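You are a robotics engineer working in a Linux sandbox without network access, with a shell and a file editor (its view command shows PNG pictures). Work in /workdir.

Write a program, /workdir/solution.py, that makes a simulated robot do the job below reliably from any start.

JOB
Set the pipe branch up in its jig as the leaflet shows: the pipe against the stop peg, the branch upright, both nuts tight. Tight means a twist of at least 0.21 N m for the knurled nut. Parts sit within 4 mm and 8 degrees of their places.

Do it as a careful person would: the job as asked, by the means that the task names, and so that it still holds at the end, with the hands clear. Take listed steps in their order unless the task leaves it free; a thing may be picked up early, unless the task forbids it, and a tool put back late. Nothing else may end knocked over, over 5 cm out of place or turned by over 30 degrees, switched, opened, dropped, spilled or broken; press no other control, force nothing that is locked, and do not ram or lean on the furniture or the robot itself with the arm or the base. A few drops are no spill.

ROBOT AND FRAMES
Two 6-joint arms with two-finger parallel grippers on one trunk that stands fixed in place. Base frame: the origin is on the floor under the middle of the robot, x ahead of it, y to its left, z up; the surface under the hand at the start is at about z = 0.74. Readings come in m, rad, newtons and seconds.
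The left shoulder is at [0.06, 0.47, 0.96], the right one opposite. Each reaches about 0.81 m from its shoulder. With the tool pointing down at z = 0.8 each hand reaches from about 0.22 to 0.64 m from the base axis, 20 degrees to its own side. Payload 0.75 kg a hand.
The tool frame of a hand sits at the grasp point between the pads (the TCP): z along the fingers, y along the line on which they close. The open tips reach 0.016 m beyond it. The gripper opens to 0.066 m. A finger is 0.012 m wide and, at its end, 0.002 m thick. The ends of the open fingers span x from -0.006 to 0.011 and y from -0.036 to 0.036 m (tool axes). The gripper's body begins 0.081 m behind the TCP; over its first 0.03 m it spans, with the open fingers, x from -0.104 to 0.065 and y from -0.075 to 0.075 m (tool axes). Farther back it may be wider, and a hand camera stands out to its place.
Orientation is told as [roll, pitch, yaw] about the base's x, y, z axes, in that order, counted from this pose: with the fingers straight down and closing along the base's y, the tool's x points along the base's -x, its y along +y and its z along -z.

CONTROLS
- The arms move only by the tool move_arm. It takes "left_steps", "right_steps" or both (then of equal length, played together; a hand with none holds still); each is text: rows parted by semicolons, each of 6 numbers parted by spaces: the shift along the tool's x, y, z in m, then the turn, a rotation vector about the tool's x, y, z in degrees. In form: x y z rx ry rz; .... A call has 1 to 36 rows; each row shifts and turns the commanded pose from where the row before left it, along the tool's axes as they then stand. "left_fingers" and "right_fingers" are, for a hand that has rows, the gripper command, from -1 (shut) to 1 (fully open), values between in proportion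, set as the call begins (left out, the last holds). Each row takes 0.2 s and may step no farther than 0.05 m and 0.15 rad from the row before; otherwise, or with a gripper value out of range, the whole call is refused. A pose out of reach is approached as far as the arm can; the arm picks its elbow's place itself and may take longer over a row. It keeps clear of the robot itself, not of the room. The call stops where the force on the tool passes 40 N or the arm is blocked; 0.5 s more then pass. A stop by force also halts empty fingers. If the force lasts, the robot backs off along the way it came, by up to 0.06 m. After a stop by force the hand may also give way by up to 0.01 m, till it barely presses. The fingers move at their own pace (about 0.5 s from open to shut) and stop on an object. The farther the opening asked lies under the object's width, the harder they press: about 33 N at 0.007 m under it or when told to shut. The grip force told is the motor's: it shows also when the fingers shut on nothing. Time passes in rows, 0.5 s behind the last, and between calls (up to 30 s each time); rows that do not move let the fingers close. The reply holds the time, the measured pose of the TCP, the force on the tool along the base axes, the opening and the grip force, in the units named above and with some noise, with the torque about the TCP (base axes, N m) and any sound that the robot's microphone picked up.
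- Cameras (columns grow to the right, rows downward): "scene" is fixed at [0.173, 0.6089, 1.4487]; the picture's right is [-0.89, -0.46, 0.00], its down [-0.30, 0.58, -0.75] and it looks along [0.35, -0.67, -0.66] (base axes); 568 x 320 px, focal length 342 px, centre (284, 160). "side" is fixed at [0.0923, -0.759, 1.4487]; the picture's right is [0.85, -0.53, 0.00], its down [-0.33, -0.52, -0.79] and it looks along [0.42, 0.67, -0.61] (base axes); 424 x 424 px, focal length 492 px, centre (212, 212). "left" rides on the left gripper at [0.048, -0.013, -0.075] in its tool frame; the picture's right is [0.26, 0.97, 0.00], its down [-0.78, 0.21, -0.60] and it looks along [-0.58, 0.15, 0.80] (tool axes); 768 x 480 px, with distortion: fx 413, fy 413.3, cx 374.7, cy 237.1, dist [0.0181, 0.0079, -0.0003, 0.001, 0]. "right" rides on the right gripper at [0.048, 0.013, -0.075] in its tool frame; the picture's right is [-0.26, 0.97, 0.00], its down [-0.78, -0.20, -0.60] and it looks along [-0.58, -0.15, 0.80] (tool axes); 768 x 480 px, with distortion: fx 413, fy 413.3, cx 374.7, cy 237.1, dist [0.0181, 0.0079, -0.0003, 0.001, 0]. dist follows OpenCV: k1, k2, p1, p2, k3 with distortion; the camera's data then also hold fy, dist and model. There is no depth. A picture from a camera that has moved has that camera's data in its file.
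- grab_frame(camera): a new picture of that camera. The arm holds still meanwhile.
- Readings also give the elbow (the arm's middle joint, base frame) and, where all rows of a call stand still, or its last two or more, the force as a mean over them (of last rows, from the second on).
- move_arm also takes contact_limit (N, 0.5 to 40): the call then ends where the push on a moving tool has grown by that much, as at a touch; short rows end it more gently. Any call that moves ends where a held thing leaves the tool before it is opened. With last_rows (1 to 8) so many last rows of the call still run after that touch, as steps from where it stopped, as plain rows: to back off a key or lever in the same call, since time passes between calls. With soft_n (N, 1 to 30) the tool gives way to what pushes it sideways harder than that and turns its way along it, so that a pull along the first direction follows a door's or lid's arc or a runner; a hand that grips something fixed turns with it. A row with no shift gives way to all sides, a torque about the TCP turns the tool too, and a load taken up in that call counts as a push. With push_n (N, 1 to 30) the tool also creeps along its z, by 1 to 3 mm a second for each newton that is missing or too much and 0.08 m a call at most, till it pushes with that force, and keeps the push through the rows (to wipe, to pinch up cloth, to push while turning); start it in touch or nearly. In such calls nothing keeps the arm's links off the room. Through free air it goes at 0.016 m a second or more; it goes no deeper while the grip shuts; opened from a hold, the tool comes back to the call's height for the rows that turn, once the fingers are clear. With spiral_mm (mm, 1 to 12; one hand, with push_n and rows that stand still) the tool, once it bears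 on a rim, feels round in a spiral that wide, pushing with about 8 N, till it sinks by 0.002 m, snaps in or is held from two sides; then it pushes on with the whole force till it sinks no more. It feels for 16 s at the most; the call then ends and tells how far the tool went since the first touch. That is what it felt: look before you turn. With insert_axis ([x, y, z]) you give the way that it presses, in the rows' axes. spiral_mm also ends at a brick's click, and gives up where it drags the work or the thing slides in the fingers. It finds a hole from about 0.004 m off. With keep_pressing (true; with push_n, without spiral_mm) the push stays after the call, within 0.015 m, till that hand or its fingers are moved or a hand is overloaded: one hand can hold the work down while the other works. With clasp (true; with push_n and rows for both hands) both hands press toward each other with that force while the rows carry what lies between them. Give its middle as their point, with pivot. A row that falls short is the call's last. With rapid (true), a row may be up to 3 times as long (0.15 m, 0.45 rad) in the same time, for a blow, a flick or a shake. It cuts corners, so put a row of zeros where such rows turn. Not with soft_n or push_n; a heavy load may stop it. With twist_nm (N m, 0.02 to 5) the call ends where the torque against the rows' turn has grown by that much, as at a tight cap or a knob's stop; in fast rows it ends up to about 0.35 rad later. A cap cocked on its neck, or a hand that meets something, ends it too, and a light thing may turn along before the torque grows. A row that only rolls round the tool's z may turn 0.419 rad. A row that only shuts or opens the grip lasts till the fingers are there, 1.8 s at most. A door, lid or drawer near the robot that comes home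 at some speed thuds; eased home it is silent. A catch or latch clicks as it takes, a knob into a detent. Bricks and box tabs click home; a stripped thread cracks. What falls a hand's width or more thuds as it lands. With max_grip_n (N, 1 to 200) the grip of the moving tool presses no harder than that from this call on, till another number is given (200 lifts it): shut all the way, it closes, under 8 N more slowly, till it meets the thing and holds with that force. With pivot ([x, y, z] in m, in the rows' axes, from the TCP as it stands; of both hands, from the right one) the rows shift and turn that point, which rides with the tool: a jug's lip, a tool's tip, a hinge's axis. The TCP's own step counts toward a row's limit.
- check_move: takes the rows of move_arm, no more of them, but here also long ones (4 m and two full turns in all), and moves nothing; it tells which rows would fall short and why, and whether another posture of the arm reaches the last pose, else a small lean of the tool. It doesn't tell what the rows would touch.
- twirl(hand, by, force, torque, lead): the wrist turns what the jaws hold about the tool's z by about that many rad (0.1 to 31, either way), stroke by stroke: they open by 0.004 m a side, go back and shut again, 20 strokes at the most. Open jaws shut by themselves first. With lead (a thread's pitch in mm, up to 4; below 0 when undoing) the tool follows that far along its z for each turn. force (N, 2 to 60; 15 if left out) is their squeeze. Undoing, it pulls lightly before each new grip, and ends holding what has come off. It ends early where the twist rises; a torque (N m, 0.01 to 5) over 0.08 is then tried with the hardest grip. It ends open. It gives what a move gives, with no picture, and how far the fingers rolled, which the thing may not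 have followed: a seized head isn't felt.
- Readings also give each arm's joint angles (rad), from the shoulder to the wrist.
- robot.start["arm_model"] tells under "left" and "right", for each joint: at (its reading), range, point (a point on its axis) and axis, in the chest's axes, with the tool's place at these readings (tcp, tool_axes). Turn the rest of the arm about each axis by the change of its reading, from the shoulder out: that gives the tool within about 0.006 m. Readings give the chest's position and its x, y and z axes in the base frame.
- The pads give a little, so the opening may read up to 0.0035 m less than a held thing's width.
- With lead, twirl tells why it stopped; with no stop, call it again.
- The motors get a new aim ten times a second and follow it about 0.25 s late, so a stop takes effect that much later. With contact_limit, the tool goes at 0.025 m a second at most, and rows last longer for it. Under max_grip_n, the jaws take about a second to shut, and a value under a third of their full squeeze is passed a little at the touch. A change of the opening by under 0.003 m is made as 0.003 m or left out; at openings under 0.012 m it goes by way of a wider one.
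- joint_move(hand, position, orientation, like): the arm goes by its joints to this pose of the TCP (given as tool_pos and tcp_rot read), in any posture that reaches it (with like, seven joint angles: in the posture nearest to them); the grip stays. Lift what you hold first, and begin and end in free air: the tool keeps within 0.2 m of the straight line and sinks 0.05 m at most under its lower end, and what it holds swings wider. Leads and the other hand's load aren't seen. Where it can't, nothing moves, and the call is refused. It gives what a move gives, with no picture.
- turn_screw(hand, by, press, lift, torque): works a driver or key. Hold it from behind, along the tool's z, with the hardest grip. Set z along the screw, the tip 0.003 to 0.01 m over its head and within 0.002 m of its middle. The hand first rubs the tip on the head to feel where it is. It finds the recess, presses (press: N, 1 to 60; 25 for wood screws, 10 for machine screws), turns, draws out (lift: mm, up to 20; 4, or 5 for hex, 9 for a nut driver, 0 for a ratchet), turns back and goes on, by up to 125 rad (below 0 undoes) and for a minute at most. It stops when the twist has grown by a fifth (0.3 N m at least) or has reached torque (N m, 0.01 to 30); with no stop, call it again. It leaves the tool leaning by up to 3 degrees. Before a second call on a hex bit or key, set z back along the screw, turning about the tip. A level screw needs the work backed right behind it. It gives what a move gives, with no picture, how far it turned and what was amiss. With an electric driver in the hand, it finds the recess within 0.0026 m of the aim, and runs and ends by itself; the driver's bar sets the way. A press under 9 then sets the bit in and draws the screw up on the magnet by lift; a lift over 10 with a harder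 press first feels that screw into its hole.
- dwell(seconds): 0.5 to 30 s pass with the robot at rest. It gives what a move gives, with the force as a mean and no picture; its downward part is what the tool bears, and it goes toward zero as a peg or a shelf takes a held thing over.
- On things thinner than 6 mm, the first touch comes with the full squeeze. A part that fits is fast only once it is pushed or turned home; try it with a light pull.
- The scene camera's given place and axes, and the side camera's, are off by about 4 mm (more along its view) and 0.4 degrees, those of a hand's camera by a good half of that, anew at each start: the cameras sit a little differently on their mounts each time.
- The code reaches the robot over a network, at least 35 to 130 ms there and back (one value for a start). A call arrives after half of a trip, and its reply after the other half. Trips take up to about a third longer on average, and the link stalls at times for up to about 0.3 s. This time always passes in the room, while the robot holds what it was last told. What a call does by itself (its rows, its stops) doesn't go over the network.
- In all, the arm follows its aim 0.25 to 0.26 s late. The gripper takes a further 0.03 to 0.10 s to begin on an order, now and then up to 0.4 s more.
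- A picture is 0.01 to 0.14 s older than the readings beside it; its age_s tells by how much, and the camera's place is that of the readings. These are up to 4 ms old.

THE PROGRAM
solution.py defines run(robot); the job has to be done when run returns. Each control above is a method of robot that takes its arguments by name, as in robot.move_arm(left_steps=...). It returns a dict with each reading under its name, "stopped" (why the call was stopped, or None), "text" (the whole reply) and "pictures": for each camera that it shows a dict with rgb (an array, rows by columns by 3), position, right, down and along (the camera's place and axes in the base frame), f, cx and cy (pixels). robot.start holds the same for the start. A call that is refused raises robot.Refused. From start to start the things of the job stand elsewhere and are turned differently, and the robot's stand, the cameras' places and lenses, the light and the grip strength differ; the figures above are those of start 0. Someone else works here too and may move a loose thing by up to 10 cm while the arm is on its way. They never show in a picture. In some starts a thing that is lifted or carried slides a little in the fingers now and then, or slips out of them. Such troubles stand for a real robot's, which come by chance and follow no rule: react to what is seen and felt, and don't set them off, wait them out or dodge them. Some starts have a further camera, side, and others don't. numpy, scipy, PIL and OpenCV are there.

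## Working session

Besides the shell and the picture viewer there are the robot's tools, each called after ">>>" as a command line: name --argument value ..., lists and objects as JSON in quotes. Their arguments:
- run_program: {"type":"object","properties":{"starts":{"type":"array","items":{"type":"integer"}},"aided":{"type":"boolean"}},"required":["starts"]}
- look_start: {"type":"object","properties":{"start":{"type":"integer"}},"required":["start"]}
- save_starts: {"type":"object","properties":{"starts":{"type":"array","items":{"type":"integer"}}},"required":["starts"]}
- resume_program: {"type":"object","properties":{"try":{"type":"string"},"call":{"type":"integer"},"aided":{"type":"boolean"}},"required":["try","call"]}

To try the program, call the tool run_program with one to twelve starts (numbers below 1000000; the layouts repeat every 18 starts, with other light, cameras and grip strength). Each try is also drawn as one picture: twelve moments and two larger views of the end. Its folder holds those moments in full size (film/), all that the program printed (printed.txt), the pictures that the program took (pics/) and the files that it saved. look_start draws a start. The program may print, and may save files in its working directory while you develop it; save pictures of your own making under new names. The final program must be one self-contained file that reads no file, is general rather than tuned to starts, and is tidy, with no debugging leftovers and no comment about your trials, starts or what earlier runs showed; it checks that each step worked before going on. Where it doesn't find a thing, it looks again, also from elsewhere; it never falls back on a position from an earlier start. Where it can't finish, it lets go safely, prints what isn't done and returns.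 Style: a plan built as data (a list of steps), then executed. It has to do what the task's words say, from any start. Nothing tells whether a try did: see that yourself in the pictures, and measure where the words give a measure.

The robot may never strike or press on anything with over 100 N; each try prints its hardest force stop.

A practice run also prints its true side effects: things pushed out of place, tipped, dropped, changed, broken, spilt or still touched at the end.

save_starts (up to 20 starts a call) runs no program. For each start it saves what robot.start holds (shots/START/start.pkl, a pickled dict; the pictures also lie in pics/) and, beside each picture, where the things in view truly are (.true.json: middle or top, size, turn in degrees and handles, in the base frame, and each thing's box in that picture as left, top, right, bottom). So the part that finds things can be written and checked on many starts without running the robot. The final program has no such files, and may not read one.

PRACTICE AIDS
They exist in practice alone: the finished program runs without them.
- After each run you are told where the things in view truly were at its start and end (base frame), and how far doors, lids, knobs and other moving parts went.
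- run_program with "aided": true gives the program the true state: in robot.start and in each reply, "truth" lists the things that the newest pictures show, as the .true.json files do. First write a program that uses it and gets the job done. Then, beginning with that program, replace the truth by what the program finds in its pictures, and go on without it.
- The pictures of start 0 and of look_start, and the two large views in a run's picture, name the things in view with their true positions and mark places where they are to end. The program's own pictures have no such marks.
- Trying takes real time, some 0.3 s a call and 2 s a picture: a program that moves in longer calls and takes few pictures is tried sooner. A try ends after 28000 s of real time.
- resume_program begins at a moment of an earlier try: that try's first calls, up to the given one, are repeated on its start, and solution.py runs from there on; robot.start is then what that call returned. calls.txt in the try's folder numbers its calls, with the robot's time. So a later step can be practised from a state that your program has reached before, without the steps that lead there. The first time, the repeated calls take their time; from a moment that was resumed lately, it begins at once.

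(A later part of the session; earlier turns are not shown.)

```bash
cd /workdir; cat src/30_vision.py src/10_shapes.py; cat dev/dbg.py
```

```text
# ---------------------------------------------------------------- pictures

class Picture:
    """One camera picture, with its lens."""

    def __init__(self, data):
        self.rgb = data["rgb"]
        self.size = np.array(self.rgb.shape[1::-1])
        self.focal = np.array([data["f"], data.get("fy", data["f"])])
        self.centre = np.array([data["cx"], data["cy"]])
        self.dist = np.array(data.get("dist", np.zeros(5)), float)
        axes = Rotation.from_matrix(np.array([data["right"], data["down"], data["along"]]).T)
        self.told = pose(axes.as_matrix(), data["position"])
        tone = cv2.GaussianBlur(100 * np.sqrt((self.rgb.astype(np.float32) + 12) / 255), (0, 0), 0.8)
        self.slopes = [cv2.Sobel(tone, cv2.CV_32F, *d, scale=1 / 8) for d in ((1, 0), (0, 1))]
        self.grain = float(np.median(np.linalg.norm(self.slopes[0][::4, ::4], axis=2))) + 0.05
        self.fingers = []
        self.open_view = np.ones(self.rgb.shape[:2], np.uint8)

    @cached_property
    def colours(self):
        """Log red and log blue against green, and log brightness."""
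        log = np.log(cv2.GaussianBlur(self.rgb.astype(np.float32), (0, 0), 1.0) + 8)
        return np.dstack([log[..., 0] - log[..., 1], log[..., 2] - log[..., 1], log.mean(2)])

    def cover(self, hulls, seen_at):
        """Notes the hand's own fingers, convex solids whose frame lies at seen_at before the camera."""
        for hull in hulls:
            self.fingers.append(hull.faces @ inverse(seen_at))
            p = carry(seen_at, hull.corners)
            pixels = p[:, :2] / np.maximum(p[:, 2:], 3 * MM) * self.focal + self.centre
            cv2.fillConvexPoly(self.open_view, cv2.convexHull(np.rint(pixels).astype(np.int32)), 0)
        self.open_view = cv2.erode(self.open_view, np.ones((7, 7), np.uint8))

    def sees(self, p):
        """Which points in the camera's frame are in the picture and not behind a finger."""
        seen = self.shows(self.project(p))
        for faces in self.fingers:
            rate = p @ faces[:, :3].T + 1e-12
            reach = (0.6 * MM - faces[:, 3]) / rate
            enter = np.where(rate < 0, reach, 0).max(1)
            leave = np.where(rate > 0, reach, 1).min(1)
            seen &= enter > np.minimum(leave, 1)
        return seen

    def project(self, p):
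        """Pixels of points in the camera's frame; far outside where they can't be seen."""
        depth = np.maximum(p[..., 2], 1e-4)
        x, y = p[..., 0] / depth, p[..., 1] / depth
        k1, k2, p1, p2, k3 = self.dist
        r2 = np.minimum(x * x + y * y, 3)
        gain = 1 + r2 * (k1 + r2 * (k2 + r2 * k3))
        u = x * gain + 2 * p1 * x * y + p2 * (r2 + 2 * x * x)
        v = y * gain + 2 * p2 * x * y + p1 * (r2 + 2 * y * y)
        return np.where(p[..., 2:] > 0.01, np.stack([u, v], -1) * self.focal + self.centre, -1e4)

    def shows(self, pixels, border=3):
        return ((pixels > border) & (pixels < self.size - 1 - border)).all(-1)

    def edge_strength(self, pixels, normals, offsets):
        """How clearly the picture has an edge across each normal, at these offsets along it."""
        across = along = 0
        tangents = normals[:, ::-1] * [1, -1]
        for aside in (-1.3, 0, 1.3):
            at = (pixels + aside * tangents)[:, None] + offsets[:, None] * normals[:, None]
            gx, gy = (cv2.remap(s, at.astype(np.float32), None, cv2.INTER_LINEAR) for s in self.slopes)
            across = across + gx * normals[:, None, :1] + gy * normals[:, None, 1:]
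            along = along + gx * tangents[:, None, :1] + gy * tangents[:, None, 1:]
        across, along = (np.linalg.norm(g, axis=2) / (3 * self.grain) for g in (across, along))
        return across, across ** 2 / (across ** 2 + 5 * along ** 2 + 1e-6)


@dataclass
class Trace:
    """The visible edge points of a shape in a picture."""
    points: np.ndarray
    pixels: np.ndarray
    normals: np.ndarray
    edge: np.ndarray
    slope: np.ndarray       # pixels along the normal for a small step of the shape in its own frame


def trace(picture, shape, seen_at, screens=(), spacing=4.0):
    """seen_at is the shape's pose in the camera's frame; screens are (shape, pose) that may hide it."""
    eye = inverse(seen_at)[:3, 3]
    points, tangents, edge = shape.edges(eye)
    pixels = picture.project(carry(seen_at, points))
    way = (picture.project(carry(seen_at, points + tangents * 1e-4)) - pixels) * 10
    length = np.linalg.norm(way, axis=1)
    keep = picture.shows(pixels) & (length > 0.2)
    count = np.floor(np.cumsum(np.where(keep, length, 0)) / spacing)
    keep = np.flatnonzero(keep & (np.diff(count, prepend=-1) > 0))
    keep = keep[picture.sees(carry(seen_at, points[keep])) & (shape.bored(points[keep]) < 0.1 * MM)]
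    for screen, at in ((shape, seen_at), *screens):
        keep = keep[~screen.hides(carry(inverse(at) @ seen_at, points[keep]), inverse(at)[:3, 3])]
    points, pixels, normals = points[keep], pixels[keep], unit(way[keep])[:, ::-1] * [1, -1]
    moved = picture.project(carry(seen_at, points[:, None] + 1e-5 * np.eye(3))) - pixels[:, None]
    pull = (moved * normals[:, None]).sum(2) / 1e-5
    return Trace(points, pixels, normals, edge[keep], np.c_[pull, np.cross(points, pull)])


def edge_peaks(picture, traced, reach):
    """The likeliest edges along each normal: their offsets and how much each counts."""
    offsets = np.arange(-reach - 1, reach + 1.1, 0.5)
    strength, aligned = picture.edge_strength(traced.pixels, traced.normals, offsets)
    before, here, after = strength[:, :-4], strength[:, 2:-2], strength[:, 4:]
    peak = (here >= strength[:, 1:-3]) & (here > strength[:, 3:-1]) & (here > before) & (here > after)
    offset = offsets[2:-2] + 0.5 * (before - after) / np.minimum(before + after - 2 * here, -1e-6)
    clear = np.maximum(here - 1, 0)
    weight = peak * aligned[:, 2:-2] * clear / (clear + 3)
    best = np.argsort(-weight, axis=1)[:, :min(6, 2 + reach // 3)]
    return np.take_along_axis(np.where(peak, offset, 0), best, 1), np.take_along_axis(weight, best, 1)


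@dataclass
class Fit:
    """Where a shape lies in the camera's frame, and how well the picture tells it."""
    at: np.ndarray
    step: np.ndarray        # the step from the guess, in the shape's frame
    info: np.ndarray        # information from the picture about that step, ...
    pull: np.ndarray        # ... and info times the step that the picture alone would take
    support: float          # mean weight of the edges found under the shape's edge points
    count: int
    score: float

    @property
    def good(self):
        return self.count >= 20 and self.support > 0.3

    @property
    def plain(self):
        return self.count >= 20 and self.support > 0.4


CLUTTER = 0.12      # the weight of the edges that chance puts near a point
PAR = 0.8           # what a point has to score to speak for a fit


def converge(slope, offset, weight, share, starts, widths):
    """Draws trial steps (in standard deviations) onto the edges through ever narrower windows."""
    steps = starts
    for width in widths:
        miss = offset - (steps @ slope.T)[..., None]
        near = weight * np.exp(-0.5 * (miss / width) ** 2)
        total = near.sum(2)
        aim = (near * offset).sum(2) / (total + 1e-9)
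        trust = share * total / (total + CLUTTER) / width ** 2
        info = (slope.T * trust[:, None]) @ slope + np.eye(slope.shape[1])
        steps = np.linalg.solve(info, ((trust * aim) @ slope)[..., None])[..., 0]
    score = (share * (np.log1p(total / CLUTTER) - PAR)).sum(1) - 0.5 * (steps ** 2).sum(1)
    best = score.argmax()
    return steps[best], trust[best], aim[best], total[best], score[best]


def trial_steps(slope, offset, weight, share, start, reach):
    """The most promising of many steps along the directions that move the outline most."""
    _, sizes, ways = np.linalg.svd(slope / np.sqrt(len(slope)), full_matrices=False)
    ways = ways[:4][sizes[:4] > 0.8]
    if not len(ways):
        return start[None]
    draws = np.random.default_rng(0).normal(size=(min(40 * 5 ** len(ways), 3000), len(ways)))
    steps = start + 1.2 * draws @ ways
    few = np.arange(0, len(slope), 1 + len(slope) // 250)
    width = np.clip(sizes[0] / 5, 1.2, 3)
    grid = np.arange(-reach - 8, reach + 9)
    near = weight[few, None] * np.exp(-0.5 * ((grid[:, None] - offset[few, None]) / width) ** 2)
    table = (share[few, None] * len(slope) / len(few)) * np.log1p(near.max(2) / (2 * CLUTTER))
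    column = np.clip(np.rint(steps @ slope[few].T) - grid[0], 0, len(grid) - 1).astype(int)
    score = table[np.arange(len(few)), column].sum(1) - 0.5 * (steps ** 2).sum(1)
    return np.vstack([start, steps[np.argsort(-score)[:11]]])


def fit(picture, shape, guess, spread, screens=(), start=np.zeros(6), rounds=3):
    """Fits a shape to the picture's edges.

    guess is its pose in the camera's frame and spread the covariance
    of the step that may be needed from there; the search begins at the step start.
    """
    values, vectors = np.linalg.eigh(spread)
    root = (vectors * np.sqrt(np.maximum(values, 0)))[:, values > 1e-14]
    step = np.linalg.pinv(root) @ start
    for number in range(rounds):
        at = guess @ nudge(root @ step)
        traces = trace(picture, shape, at, screens)
        if len(traces.edge) < 8:
            return Fit(guess, np.zeros(6), np.zeros((6, 6)), np.zeros(6), 0.0, 0, 0.0)
        slope = traces.slope @ root
        blur = np.percentile(np.linalg.norm(slope, axis=1), 80)
        fine = np.hypot(0.65, shape.roughness * np.median(np.linalg.norm(traces.slope[:, :3], axis=1)))
        reach = int(np.clip(3 * blur, 1, (42, 5, 1)[min(number, 2)]) + 4 * fine + 0.5)
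        offset, weight = edge_peaks(picture, traces, reach)
        share = 1 / (1 + 0.08 * np.bincount(traces.edge)[traces.edge])
        starts, widths = step[None], [1.4 * fine, 1.15 * fine, fine, fine]
        offset = offset + (slope @ step)[:, None]
        if number == 0:
            starts = trial_steps(slope, offset, weight, share, step, reach)
        if number < 2:
            widths = [w for w in (3.0, 2.4, 1.9, 1.5, 1.2) if widths[0] < w < min(blur + 0.5, reach / 4)] + widths
        step, trust, aim, found, score = converge(slope, offset, weight, share, starts, widths)
    weighted = traces.slope.T * trust
    return Fit(guess @ nudge(root @ step), root @ step, weighted @ traces.slope, weighted @ aim,
               float(np.minimum(found, 1).mean()), len(found), float(score))

# ---------------------------------------------------------------- solids

def polygon_distance(corners, points):
    """Signed distance of plane points from a polygon, below zero inside."""
    a, side = corners, np.roll(corners, -1, 0) - corners
    dx, dy = points[:, :1] - a[:, 0], points[:, 1:] - a[:, 1]
    t = np.clip((dx * side[:, 0] + dy * side[:, 1]) / (side ** 2).sum(1), 0, 1)
    gap = np.hypot(dx - t * side[:, 0], dy - t * side[:, 1]).min(1)
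    crossed = ((dy >= 0) != (dy >= side[:, 1])) & ((dx * side[:, 1] < dy * side[:, 0]) == (side[:, 1] > 0))
    return np.where(crossed.sum(1) % 2 == 1, -gap, gap)


def line_points(a, b):
    count = int(np.linalg.norm(b - a) / MM + 0.63) + 1
    return a + np.outer((np.arange(count) + 0.5) / count, b - a), np.tile(unit(b - a), (count, 1))


def loop_points(place, radius):
    """Points and tangents of the closed curve place(angle)."""
    count = int(2 * np.pi * radius / (0.7 * MM)) + 6
    angle = np.arange(count) * 2 * np.pi / count
    return place(angle), unit(place(angle + 0.01) - place(angle - 0.01))


def ring_points(radius, z):
    return loop_points(lambda a: np.c_[radius * np.cos(a), radius * np.sin(a), z + 0 * a], radius)


class Lathe:
    """A profile of (radius, height) corners, listed anticlockwise, turned about z."""

    def __init__(self, profile, at=np.eye(4), rings=None):
        self.profile, self.at = np.array(profile, float) * MM, at
        self.rings = range(len(profile)) if rings is None else rings
        radius, z = self.profile[:, 0].max(), self.profile[:, 1]
        self.box = np.array([[-radius, -radius, z.min()], [radius, radius, z.max()]])
        self.section = self.profile.copy()
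        self.section[self.profile[:, 0] == 0, 0] = -radius

    def distance(self, p):
        return polygon_distance(self.section, np.c_[np.hypot(p[:, 0], p[:, 1]), p[:, 2]])

    def creases(self):
        return [ring_points(*self.profile[k]) for k in self.rings if self.profile[k, 0] > 0]

    def outlines(self, eye):
        out = []
        for (r0, z0), (r1, z1) in zip(self.profile, np.roll(self.profile, -1, 0)):
            if z1 - z0 < 1.9 * MM or r0 == 0:
                continue
            cosine = (r0 + (r1 - r0) * (eye[2] - z0) / (z1 - z0)) / max(np.hypot(eye[0], eye[1]), 1e-9)
            if abs(cosine) < 0.95:
                for angle in np.arctan2(eye[1], eye[0]) + np.arccos(cosine) * np.array([-1, 1]):
                    way = np.array([np.cos(angle), np.sin(angle), 0])
                    out.append(line_points(r0 * way + z0 * UP, r1 * way + z1 * UP))
        return out


class Prism:
    """A polygon in x and z, drawn out along y to both sides."""

    def __init__(self, corners, thickness, at=np.eye(4)):
        self.corners, self.half, self.at = np.array(corners, float) * MM, thickness * MM / 2, at
        self.box = np.insert([self.corners.min(0), self.corners.max(0)], 1, [-self.half, self.half], axis=1)

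    def distance(self, p):
        flat, deep = polygon_distance(self.corners, p[:, ::2]), np.abs(p[:, 1]) - self.half
        return np.minimum(np.maximum(flat, deep), 0) + np.hypot(np.maximum(flat, 0), np.maximum(deep, 0))

    def creases(self):
        near, far = (np.insert(self.corners, 1, y, axis=1) for y in (-self.half, self.half))
        pairs = ((near, np.roll(near, -1, 0)), (far, np.roll(far, -1, 0)), (near, far))
        return [line_points(a, b) for starts, ends in pairs for a, b in zip(starts, ends)]

    def outlines(self, eye):
        return []


class Hull:
    """The convex hull of some corners; only the listed pairs of them count as edges."""

    def __init__(self, corners, edges=(), at=np.eye(4)):
        self.corners, self.edges, self.at = np.array(corners, float) * MM, edges, at
        self.faces = np.unique(ConvexHull(self.corners).equations.round(7), axis=0)
        self.box = np.array([self.corners.min(0), self.corners.max(0)])

    def distance(self, p):
        return (p @ self.faces[:, :3].T + self.faces[:, 3]).max(1)

    def creases(self):
        return [line_points(self.corners[a], self.corners[b]) for a, b in self.edges]

    def outlines(self, eye):
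        return []


def at_mm(x=0.0, y=0.0, z=0.0):
    return shift(x * MM, y * MM, z * MM)


def rod(radius, low, high, at=np.eye(4), rings=None):
    return Lathe([(0, low), (radius, low), (radius, high), (0, high)], at, rings)


def brick(x0, x1, y0, y1, z0, z1):
    return Prism([(x0, z0), (x1, z0), (x1, z1), (x0, z1)], y1 - y0, at_mm(y=(y0 + y1) / 2))


class Shape:
    """Solids less their bores, with the edges by which a camera knows them, true to within the roughness."""

    def __init__(self, solids, bores=(), curves=(), roughness=0.15):
        self.solids, self.bores, self.roughness = solids, bores, roughness * MM
        self.creases = list(curves) + [(carry(s.at, p), t @ s.at[:3, :3].T)
                                       for s in (*solids, *bores) for p, t in s.creases()]
        corners = np.vstack([carry(s.at, list(product(*s.box.T))) for s in solids])
        self.box = np.array([corners.min(0), corners.max(0)])
        self.corners = np.array(list(product(*self.box.T)))
        self.middle = self.box.mean(0)
        self.radius = np.linalg.norm(self.box[1] - self.middle)

    def bored(self, p):
        """How deep points lie in a bore."""
        depth = np.full(len(p), -np.inf)
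        for bore in self.bores:
            local = carry(inverse(bore.at), p)
            near = ((local > bore.box[0] - MM) & (local < bore.box[1] + MM)).all(1)
            if near.any():
                inside = bore.box[1, 0] - np.hypot(local[near, 0], local[near, 1])
                depth[near] = np.maximum(depth[near], inside)
        return depth

    def distance(self, p):
        whole = np.min([s.distance(carry(inverse(s.at), p)) for s in self.solids], axis=0)
        return np.maximum(whole, self.bored(p))

    def lattice(self, step, margin=0.0):
        """Points on a grid through the shape's box, and their distances from the shape."""
        low, high = self.box[0] - margin, self.box[1] + margin
        axes = [np.linspace(a, b, int((b - a) / step) + 2) for a, b in zip(low, high)]
        points = np.stack(np.meshgrid(*axes), -1).reshape(-1, 3)
        return points, self.distance(points)

    @cached_property
    def skin(self):
        points, distance = self.lattice(2 * MM)
        return points[(distance < 0.3 * MM) & (distance > -2 * MM)]

    @cached_property
    def halo(self):
        points, distance = self.lattice(4 * MM, 12 * MM)
        return points[(distance > 7 * MM) & (distance < 12 * MM)]

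    def edges(self, eye):
        """Points, tangents and the number of the edge that each belongs to."""
        edges = self.creases + [(carry(s.at, p), t @ s.at[:3, :3].T) for s in self.solids
                                for p, t in s.outlines(carry(inverse(s.at), eye))]
        number = np.concatenate([np.full(len(p), k) for k, (p, _) in enumerate(edges)])
        return np.vstack([p for p, _ in edges]), np.vstack([t for _, t in edges]), number

    def hides(self, points, eye):
        """Which points the shape hides from the eye."""
        hidden = np.zeros(len(points), bool)
        share = np.r_[0.01, 0.03, np.linspace(0.06, 0.97, 12)]
        for solid in self.solids:
            back = inverse(solid.at)
            start = carry(back, points)
            way = carry(back, eye) - start + 1e-12
            low, high = (solid.box[0] - start) / way, (solid.box[1] - start) / way
            enter = np.maximum(np.minimum(low, high).max(1), 0)
            leave = np.minimum(np.maximum(low, high).min(1), 1)
            rays = np.flatnonzero((leave > enter + 0.002) & ~hidden)
            if len(rays):
                t = enter[rays, None] + (leave - enter)[rays, None] * share
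                probe = (start[rays, None] + t[..., None] * way[rays, None]).reshape(-1, 3)
                inside = solid.distance(probe) < -0.12 * MM
                if self.bores and inside.any():
                    inside[inside] = self.bored(carry(solid.at, probe[inside])) < -0.12 * MM
                hidden[rays] = inside.reshape(t.shape).any(1)
        return hidden
# ---- development harness: logging, checkpoints, resume
import pickle, sys, time, types, traceback, os, io, builtins
np.set_printoptions(precision=1, suppress=True, linewidth=200)
class D: limit = 1e9; n = 0; t = 0; log = None; marks = []; truth = []; depth = 0; fitter = None; t0 = time.time(); reply = None
def L(*a):
    if D.log is None: D.log = open('log.txt', 'w')
    builtins.print(f'{D.n:4d} {D.t:6.1f}', ' ' * D.depth, *a, file=D.log, flush=True)
def print(*a): L('PRINT', *a); builtins.print(*a)
class Rob:
    def __init__(s, r): s.r = r; s.start = r.start; s.Refused = r.Refused
    def __getattr__(s, name):
        f = getattr(s.r, name)
        def call(**k):
            D.n += 1
            if D.n > D.limit: raise RuntimeError('budget')
            out = f(**k); D.t = out.get('time', D.t); D.reply = out
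            if name == 'grab_frame': D.truth = out.get('truth') or []; out['pictures'][k['camera']]['n'] = D.n
            if out.get('stopped'): L('STOPPED', out['stopped'])
            if 'sound' in out.get('text', ''): L('SOUND', [l for l in out['text'].splitlines() if 'sound' in l])
            return out
        return call
def P(a): return f'{a[:3,3]*1e3} h{heading(a)/DEG:.1f} l{lean(a)/DEG:.1f}'
def H(a): return f'{carry(a,PINCH[:3,3])*1e3} tilt{180-lean(a)/DEG:.0f} roll{np.arcsin(a[2,1])/DEG:.0f}'
def wrapm(cls, name, after=None, before=None):
    f = getattr(cls, name)
    def g(self, *a, **k):
        if before:
            m = before(self, *a, **k)
            if m: L(m)
        D.depth += 1
        try: out = f(self, *a, **k)
        except Trouble as e: L(f'!! {name}: {e}'); raise
        finally: D.depth -= 1
        if after:
            m = after(self, out, *a, **k)
            if m: L(m)
        return out
    setattr(cls, name, g)
_vi = View.__init__
def vi(self, arm, data): _vi(self, arm, data); self.n = data.get('n')
View.__init__ = vi
def mark(view, shape, f, label, screens=()):
    back = inverse(view.camera)
    px = trace(view.picture, shape, f.at, [(o, back @ a) for o, a in screens]).pixels
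    D.marks.append((view.n, view.arm.name, label, f.support, f.count, px.astype(np.float32), f.at, view.camera, view.opening, view.arm.mount.value))
    return f'[{view.n}] {label} {f.support:.2f}({f.count}) step {f.step[:3]*1e3} {f.step[3:]/DEG}'
wrapm(View, 'check_jig', lambda v, f, screens=(), tries=1: mark(v, JIG, f, 'jig', screens))
def cp(v, f, part, screens=(), tries=1):
    sd = np.sqrt(np.diag(v.arm.belief.cov[part.guess.index, part.guess.index]))
    return mark(v, part.kind.shape, f, part.kind.name, screens) + f' -> {P(part.at)} sd {sd[:3]*1e3} {sd[3:]/DEG}' + (T(part) if part.kind is NUT else '')
wrapm(View, 'check_part', cp)
wrapm(View, 'check_mount', lambda v, f: None if f.good else f'mount {f.support:.2f}')
wrapm(View, 'discover_jig', lambda v, f, s: f'discover {f.support:.2f}')
def A(arm): return f'{H(arm.hand)} lag {arm.lag*1e3} F {arm.force} w {arm.opening*1e3:.1f}'
def I(v): return ' '.join('%.0f' % x for x in v * 1e3)
_inch = Arm.inch
def inch(a, turns):
    q = a.joints; _inch(a, turns); L(f'inch ({I(turns)})>({I(a.joints - q)}) {A(a)}')
Arm.inch = inch
wrapm(Arm, 'hover', lambda a, o, g, h: f'hover {h*1e3:.0f} over {H(g)} -> {A(a)} miss {I(a.joints_for(g) - a.dip(h) - a.joints)}')
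wrapm(Arm, 'circle', lambda a, o, hand, axis, f, l, fi, *r, **k: f'NUT circle {f/DEG:.0f}->{l/DEG:.0f} at {heading(a.hand @ inverse(hand))/DEG:.1f} Mz {a.moment[2]:.2f} {o} {A(a)}')
wrapm(Arm, 'stir', lambda a, o, k, r: f'stir {r*1e3:.1f} -> {A(a)}')
wrapm(Arm, 'glide', lambda a, o, *g, **k: f'glide to {H(g[-1])} -> {A(a)}')
wrapm(Arm, 'set_fingers', lambda a, o, w: f'fingers {w} grip {D.reply[a.name+"_finger_force"]} -> {A(a)}')
wrapm(Arm, 'creep', lambda a, o, g, key, *r, **k: 'crept %.1f %.1f' % tuple(1e3 * x for x in a.miss(g, key)[:2]))
wrapm(Bench, 'go', lambda b, o, arm, g, *r: f'go {arm.name} {H(g)} -> {A(arm)} q {arm.joints/DEG}')
wrapm(Bench, 'inspect', lambda b, o, part, lead: f'inspected {bool(o)} {P(part.at)} ' + T(part), lambda b, part, lead: f'inspect {part.kind.name} {P(lead)}')
wrapm(Bench, 'survey', lambda b, o, *r: f'surveyed base {P(inverse(b.base.value))} offs {[a.offsets.value/DEG for a in b.arms]}', lambda b, *r: 'survey')
wrapm(Fitter, 'choose', lambda b, o, *r: f'PLAN {o.arm.name} {"final" if o.final else "relay"}{o.end.sweep or ""} c{o.cost:.1f} w{o.width*1e3:.0f} {H(r[0].at@o.grip)} > {H(o.goal@o.grip)} goal {P(o.goal)}' if o else 'PLAN none')
for _n in ('pick', 'bring', 'let_go', 'set_down', 'insert', 'free_hand', 'slide', 'plumb', 'screw', 'screw_on', 'swivel'):
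    wrapm(Fitter, _n, None, lambda b, *r, _n=_n, **k: _n.upper())
wrapm(Fitter, 'sink', lambda b, o, arm, goal, *r, **k: f'SUNK {(arm.load.at-goal)[:3,3]*1e3} Fz {arm.force[2]}', lambda b, *r, **k: 'SINK')
wrapm(Fitter, 'sees_load', lambda b, o, arm, *r: f'load {o} {P(arm.load.at)} ' + T(arm.load))
wrapm(Fitter, 'sits', lambda b, o, part, step: f'SITS {o} {P(part.at)} ' + T(part))
wrapm(Fitter, 'review', lambda b, o: f'REVIEW {o} ' + ' '.join('%.1f/%.1f' % (p.kind.misfit(p.at, b.steps[n].place)[0]*1e3, p.kind.misfit(p.at, b.steps[n].place)[1]/DEG) for n, p in b.parts.items() if p in b.fitted))
OX = {0:(0,0),1:(5,0),2:(5,5),3:(5,5),4:(5,10),5:(5,10),6:(5,5),7:(0,0),8:(5,5),9:(5,5),10:(5,5),11:(5,5),12:(0,5),13:(0,0),14:(0,0),15:(0,-5),16:(0,0),17:(0,10)}
def T(part):
    if not D.truth: return ''
    o = inverse(D.fitter.base.value)[:3, 3]
    origin = np.array([0.471 + 0.05 * round((o[0] - 0.471) / 0.05), -0.06 + 0.05 * round((o[1] + 0.06) / 0.05), 0.74])
    mid = carry(part.at, part.kind.shape.middle)
    t = min(D.truth, key=lambda t: np.linalg.norm(t['centre'] - origin - mid))
    return f"| truth {t['name']} {(t['centre']-origin)*1e3} err {(mid-t['centre']+origin)*1e3} yaw {t['yaw']} tilt {t['tilt']}"
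KINDS = {k.name: k for k in (VEE, PEG, PIPE, SADDLE, STRAP, NUT, BRANCH, FLANGE)}
class Pk(pickle.Pickler):
    def persistent_id(s, o):
        if isinstance(o, Rob): return 'robot'
        if isinstance(o, Kind): return o.name
    def reducer_override(s, o):
        if isinstance(o, Picture):
            d = {k: v for k, v in o.__dict__.items() if k not in ('slopes', 'colours', 'rgb', 'open_view')}
            return repic, (d, cv2.imencode('.png', o.rgb)[1], cv2.imencode('.png', o.open_view)[1])
        return NotImplemented
def repic(d, rgb, ov):
    p = Picture(dict(rgb=cv2.imdecode(rgb, -1), f=1, cx=0, cy=0, right=[1,0,0], down=[0,1,0], along=[0,0,1], position=[0,0,0]))
    p.__dict__.update(d); p.open_view = cv2.imdecode(ov, -1); return p
class Unpk(pickle.Unpickler):
    def persistent_load(s, k): return s.robot if k == 'robot' else KINDS[k]
    def find_class(s, m, n): return globals()[n] if n in globals() and not m.startswith(('numpy', 'builtins', 'scipy')) else super().find_class(m, n)
D.leads = []
_send = Arm.send
def send(self, path, fingers=None, **o):
    before = self.joints.copy(); out = _send(self, path, fingers, **o)
    D.leads.append((D.n, self.name, sys._getframe(2).f_code.co_name, before, np.array(path), self.joints.copy(), self.command, self.force, self.moment, self.load.kind.name if self.load else None))
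    return out
Arm.send = send
wrapm(Arm, 'settle', lambda a, o: f'settle -> {A(a)}')
def checkpoint(fitter, k):
    pickle.dump(D.leads, open('leads.pkl', 'wb'))
    m = types.ModuleType(__name__); m.__dict__.update(globals()); sys.modules[__name__] = m
    with open(f'state{k}.pkl', 'wb') as f: Pk(f).dump((fitter, k, D.n))
    pickle.dump(D.marks, open('marks.pkl', 'wb'))
def restore(path, robot):
    u = Unpk(open(path, 'rb')); u.robot = robot; return u.load()
RESUME = None; BUDGET = 450; UPTO = 99; EXTRA = None
_do = Fitter.do
class Enough(BaseException): pass
def do(self, step, early=False):
    k = [s.name for s in PLAN].index(step.name)
    D.fitter = self
    if k >= UPTO and not early: raise Enough
    if not early: checkpoint(self, k)
    D.limit = D.n + BUDGET
    L(f'===== STEP {k} {step.name} (real {time.time()-D.t0:.0f} s, cpu {time.process_time():.0f} s)')
    try: _do(self, step, early)
    finally: D.limit = D.n + 40
Fitter.do = do
_run = run
def run(robot):
    robot = Rob(robot)
    try:
        if RESUME:
            fitter, k, D.n = restore(RESUME, robot); D.fitter = fitter
            if EXTRA: EXTRA(fitter)
            else:
                fitter.steps = {s.name: s for s in PLAN}
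                for step in PLAN[k:]: fitter.do(step)
                fitter.review(); fitter.withdraw()
        else: _run(robot)
        L('END')
    except Enough: L('ENOUGH'); checkpoint(D.fitter, UPTO)
    except Exception as e:
        L('CRASH', traceback.format_exc()); builtins.print('crash', repr(e))
    pickle.dump(D.marks, open('marks.pkl', 'wb')); pickle.dump(D.leads, open('leads.pkl', 'wb'))
    L(f'real {time.time()-D.t0:.0f} s, cpu {time.process_time():.0f} s')
```

```bash
cd /workdir; cat dev/ed.py dev/mk.py dev/t8.py dev/t10.py dev/s.sh dev/l.sh; cat dev/t16.py dev/logged.py; ls dev; ls runs | tail -30; df -h /workdir /tmp | tail -3; free -m
```

```text
def sub(path, a, b, count=1):
    path='/workdir/'+path;s=open(path).read(); assert a in s, (path, a); open(path,'w').write(s.replace(a,b,count))
def cut(path, start, end, new):
    path='/workdir/'+path;s=open(path).read(); i=s.index(start); j=s.index(end,i) if end else len(s); open(path,'w').write(s[:i]+new+s[j:])
#!/usr/bin/env python
"""mk.py [extra files or NAME=VALUE ...]: builds solution.py from src plus extra dev files / settings"""
import sys,glob
code=''.join(open(f).read() for f in sorted(glob.glob('/workdir/src/*.py')))
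for f in sys.argv[1:]: code+='\n\n'+(f if '=' in f else open(f).read())+'\n'
open('/workdir/solution.py','w').write(code)
compile(code,'solution.py','exec')
print(len(code.splitlines()),'lines')
"""planning feasibility on the true layouts"""
from sv import *
import os
K=dict(vee=VEE,strap=STRAP,pipe=PIPE,peg=PEG,saddle=SADDLE,branch=BRANCH,flange=FLANGE,nut=NUT)
def bench(n):
    class R: start=sstart(n)
    b=Fitter(R,PLAN);arms={a.name:a for a in b.arms};f=f'/tmp/bench{n}.pkl'
    if not os.path.exists(f):
        V=[View(arms[l[0]],l[2]) for l in slog(n)]
        for h in arms:
            vs=[v for v in V if v.arm.name==h]
            for v in vs: v.resume().check_mount()
            arms[h].wood=wood_colour(vs);b.calibrate(vs)
        for v in V: v.resume().check_jig((),3)
        P=[]
        for k,at in tparts(n):
            at=shift(-.0025)@at
            if k in('pipe','strap','saddle'):
                p=Part(K[k],b.belief);vs=sorted(V,key=lambda v:np.linalg.norm(v.picture.project(carry(inverse(v.camera),at[:3,3]))-[384,200]))[:3]
                b.identify(p,vs,at,1.5);at=p.at
            P.append((k,at))
        pickle.dump(([g.value for g in b.belief.guesses[:7]],Ground.of_views(V,b.bodies()).heights,P),open(f,'wb'))
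    vals,h,P=pickle.load(open(f,'rb'))
    for g,v in zip(b.belief.guesses,vals): g.value=v
    b.clutter=Ground(h)
    return b,P
if __name__=='__main__':
  Ground.of_views_=Ground.of_views
  for n in map(int,sys.argv[1:]):
    Ground.of_views=Ground.of_views_
    b,P=bench(n);out=[];Ground.of_views=lambda *a,**k:Ground.of_bodies([])
    b.leads=lambda kind,*a:[at for k,at in P if K[k] is kind]
    out.append(str([s.name for s in PLAN if b.hemmed_in(s)]))
    for step in PLAN:
        c=[(k,at) for k,at in P if K[k] is step.kind];o=[]
        for k,at in c:
            p=Part(step.kind,b.belief);p.guess.value=at
            txt=''
            for _ in range(4):
                start=b.surroundings(p,[]);t=b.choose(p,step,start,[])
                if t or step.kind is not STRAP: break
                arm=min(b.arms,key=lambda a:np.linalg.norm(a.outwards(p.at[:3,3])));cost,hand,way=best_push(arm,step.kind,start)
                out_=arm.outwards(p.at[:3,3]);rel=wrap(heading(p.at)-np.arctan2(out_[1],out_[0]),np.pi)
                txt+='(r%.3f rel%.0f push%.0f tilt%.0f c%.0f)'%(np.linalg.norm(out_),rel/DEG,np.linalg.norm(way[:3,3])*1e3,180-lean(hand)/DEG,cost)
                if np.isinf(cost): break
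                tip=carry(inverse(p.at),carry(hand,TIP[:3,3]));b.clutter=b.clutter.without(p.body)
                p.guess.value=about(carry(p.at,(-np.sign(tip[0])*.0236,0,0)),-np.sign(rel)*np.arctan((np.linalg.norm(way[:3,3])-.007)/.056))@p.at
            o.append((t.cost,at,txt+'%.0f'%t.cost) if t else (99,at,txt+'NONE'))
        out.append(c[0][0]+' '+'/'.join(x[2] for x in o))
        at=min(o,key=lambda x:x[0])[1];P=[x for x in P if x[1] is not at]
        b.clutter=b.clutter.without((step.kind.shape,at))
        p.guess.value=step.place;b.parts[step.name]=p;b.fitted.append(p);b.jig=Ground.of_bodies(b.bodies())
    print(n,'  '.join(out),flush=True)
"""t10.py RUN k : plan from a saved state"""
import sys,os,types
os.chdir('/tmp')
src=open('/workdir/solution.py').read()
exec(src)
class R: start=None;Refused=Exception
f,k,n=restore(f'/workdir/runs/{sys.argv[1]}/state{sys.argv[2]}.pkl',R());D.fitter=f
f.steps={s.name:s for s in PLAN};step=PLAN[k];part=f.parts[step.name]
print(P(inverse(f.base.value)))
for lead in f.leads(step.kind,f.overview,f.work_area,step.kind.rests[:1],f.claimed)[:2]:
    part.guess.value=lead
    t=f.choose(part,step,Halt(lead,f.jig,f.clutter.without(part.body)),[])
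    print(P(lead),t and (t.arm.name,t.final,t.cost,t.end.sweep,H(t.goal@t.grip)))
rise=(step.entry + step.landing[2]) * MM + 0.03
for s in step.sweeps:
    h=Halt(f.seat(step),f.jig,f.clutter,rise,s)
    print(s,[h.grip_costs(a,step.kind).min() for a in f.arms])
np.set_printoptions(precision=1,linewidth=220)
for a in f.arms:
  kind=step.kind;hands=f.seat(step)@kind.twins[:,None]@kind.grips
  for cl in ((rise,),(0.01,0)):
    c=hand_costs(a,hands.reshape(-1,4,4),opening_for(.03),f.jig,f.clutter,*cl).reshape(24,-1)
    room=a.room(hands)
    print(a.name,cl)
    for g in np.flatnonzero(np.isfinite(c).any(0)):
        if g>=48: print('%3d'%g,H(hands[0,g])[-14:],' '.join('%d:%.1f'%(t,c[t,g]) for t in range(24) if np.isfinite(c[t,g])),'| reach',np.flatnonzero(room[:,g]>0))
print('XXX')
for g in (66,68):
 for t in (2,3,4,5,6):
  h=hands[t,g];pts=carry(h,finger_points(opening_for(.03)));d=f.jig.wider(3*MM)[Ground.cells(pts)]-pts[:,2];i=d.argmax()
  pb=carry(h,HAND_POINTS);db=f.jig.wider(9*MM)[Ground.cells(pb)]-pb[:,2];j=db.argmax()
  print(g,t,'finger',round(d[i]*1e3,1),pts[i]*1e3,finger_points(opening_for(.03))[i]*1e3,'body',round(db[j]*1e3,1),pb[j]*1e3)
for p in f.fitted: print(p.kind.name,P(p.at))
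#!/bin/bash
# s.sh RUNGLOB [first step] : key lines of logs
for d in /workdir/runs/$1*; do echo "#### $(basename $d)"; sed -n "/STEP ${2:-}/,\$p" $d/log.txt | grep -E 'STEP|PLAN|!!|SUNK|SITS|CRASH|SOUND|inspected False|PRINT|Error|END|ENOUGH|survey$|REVIEW|SCREW_ON' | sed -E 's/ +/ /g; s/\[ /[/g; s/^ ?([0-9]+) [0-9.]+ /\1 /; s/ goal .*//; s/ \(real.*//; s/===== //; s/\| truth [a-z ]*/T/; s/ err \[[^]]*\]//; s/; the commanded.*//' | awk '{if($2=="!!"){if($1==p)next;p=$1} print}' | cut -c1-130; tail -1 $d/log.txt; done
#!/bin/bash
# l.sh RUN from to [width]
awk -v a=$2 -v b=$3 '$1>=a && $1<=b' /workdir/runs/$1*/log.txt | sed -E 's/ +/ /g; s/\[ /[/g; s/ \]/]/g; s/^ ?([0-9]+) [0-9.]+ /\1 /; s/ sd \[[^]]*\] \[[^]]*\]//' | grep -v 'jig 0.00(0)' | cut -c1-${4:-150}
from logged import *
C=[]
for d in sorted(glob.glob('/workdir/runs/02[789]*')):
    if not os.path.exists(d+'/marks.pkl'): continue
    r=Run(d);seen=set()
    for l in r.log.splitlines():
        m=re.search(r'^ *(\d+) .*inspected True.*truth branch saddle \[ *(\S+) +(\S+) +(\S+?) *\].*yaw (-?[\d.]+)',l)
        if m and float(m[4])<20 and m[5] not in seen:
            seen.add(m[5]);n=int(m[1]);ms=r.marks('saddle',n-3,n)
            at=ms[-1][7]@ms[-1][6]
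            C.append((os.path.basename(d),at,float(m[5]),[r.pic(k) for k in sorted({x[0] for x in ms})]))
pickle.dump([(a,b,c,[(dict(rgb=p.rgb,f=p.focal[0],fy=p.focal[1],cx=p.centre[0],cy=p.centre[1],dist=p.dist,right=[1,0,0],down=[0,1,0],along=[0,0,1],position=[0,0,0]),cam) for p,cam in v]) for a,b,c,v in C],open('/tmp/saddles.pkl','wb'))
for name,at,yaw,views in C:
    true=shift(*at[:2,3])@rot_z(yaw*DEG);out=[]
    for p,cam in views:
        f=fit(p,SADDLE.shape,inverse(cam)@true,doubt([1.5,1.5,1],[.3,.3,15]))
        cov=np.linalg.inv(f.info+np.linalg.inv(doubt([1.5,1.5,1],[.3,.3,15])))
        eye=carry(inverse(true),cam[:3,3])
        out.append('%+5.1f sd %.1f az %3.0f el %2.0f'%(f.step[5]/DEG,np.sqrt(cov[5,5])/DEG,np.arctan2(eye[1],eye[0])/DEG%180,np.arccos(unit(eye)[2])/DEG))
    print(name,'%+5.1f'%(wrap(heading(at)-yaw*DEG,np.pi)/DEG),' | '.join(out))
"""pictures of a run with the camera poses that the program believed"""
from lib import *
import re
class Run:
    def __init__(s,d):
        s.d=d;s.M=pickle.load(open(d+'/marks.pkl','rb'));s.log=open(d+'/log.txt').read()
        G=[int(l.split()[0]) for l in open(d+'/calls.txt') if 'grab_frame' in l]
        F=sorted([f for f in glob.glob(d+'/pics/*.png') if '/000_' not in f],key=lambda f:int(f.split('/')[-1].split('_')[0]))
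        s.FILE=dict(zip(G[::-1],F[::-1]))
    def pic(s,n):
        m=[m for m in s.M if m[0]==n][-1]
        data=json.load(open(s.FILE[n][:-4]+'.json'));data['rgb']=cv2.imread(s.FILE[n])[...,::-1].copy()
        p=Picture(data);p.cover(finger_hulls(m[8]),inverse(m[9]));return p,m[7]
    def marks(s,label,lo=0,hi=1e9): return [m for m in s.M if m[2]==label and lo<=m[0]<=hi]
built.py
dbg.py
e1.py
e2.py
e3.py
e4.py
e5.py
e6.py
e7.py
e8.py
ed.py
fitfinger.py
fitfinger2.py
geo.py
jigfits.pkl
jl.py
kfit.py
kin.py
l.sh
lib.py
logged.py
mask.py
mk.py
mont.py
ov.py
pm.py
refit.py
s.sh
shapefit.py
sinks.py
src_028
src_029
st.py
sv.py
t1.py
t10.py
t11.py
t12.py
t13.py
t14.py
t15.py
t16.py
t2.py
t3.py
t4.py
t5.py
t6.py
t7.py
t8.py
t9.py
026_start2
026_start4
027_start0
027_start13
027_start2
027_start8
028_start0
028_start12
028_start15
028_start2
028_start4
028_start7
028_start8
029_start19
029_start21
029_start22
029_start23
029_start24
029_start27
029_start28
029_start29
029_start30
029_start31
029_start32
029_start33
030_start2
030_start22
030_start30
031_start28
032_start28
Filesystem      Size  Used Avail Use% Mounted on
/dev/vda        252G  6.7G   75G   9% /
/dev/vda        252G  6.7G   75G   9% /
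               total        used        free      shared  buff/cache   available
Mem:            3984         326        3684          13         196        3658
Swap:              0           0           0
```

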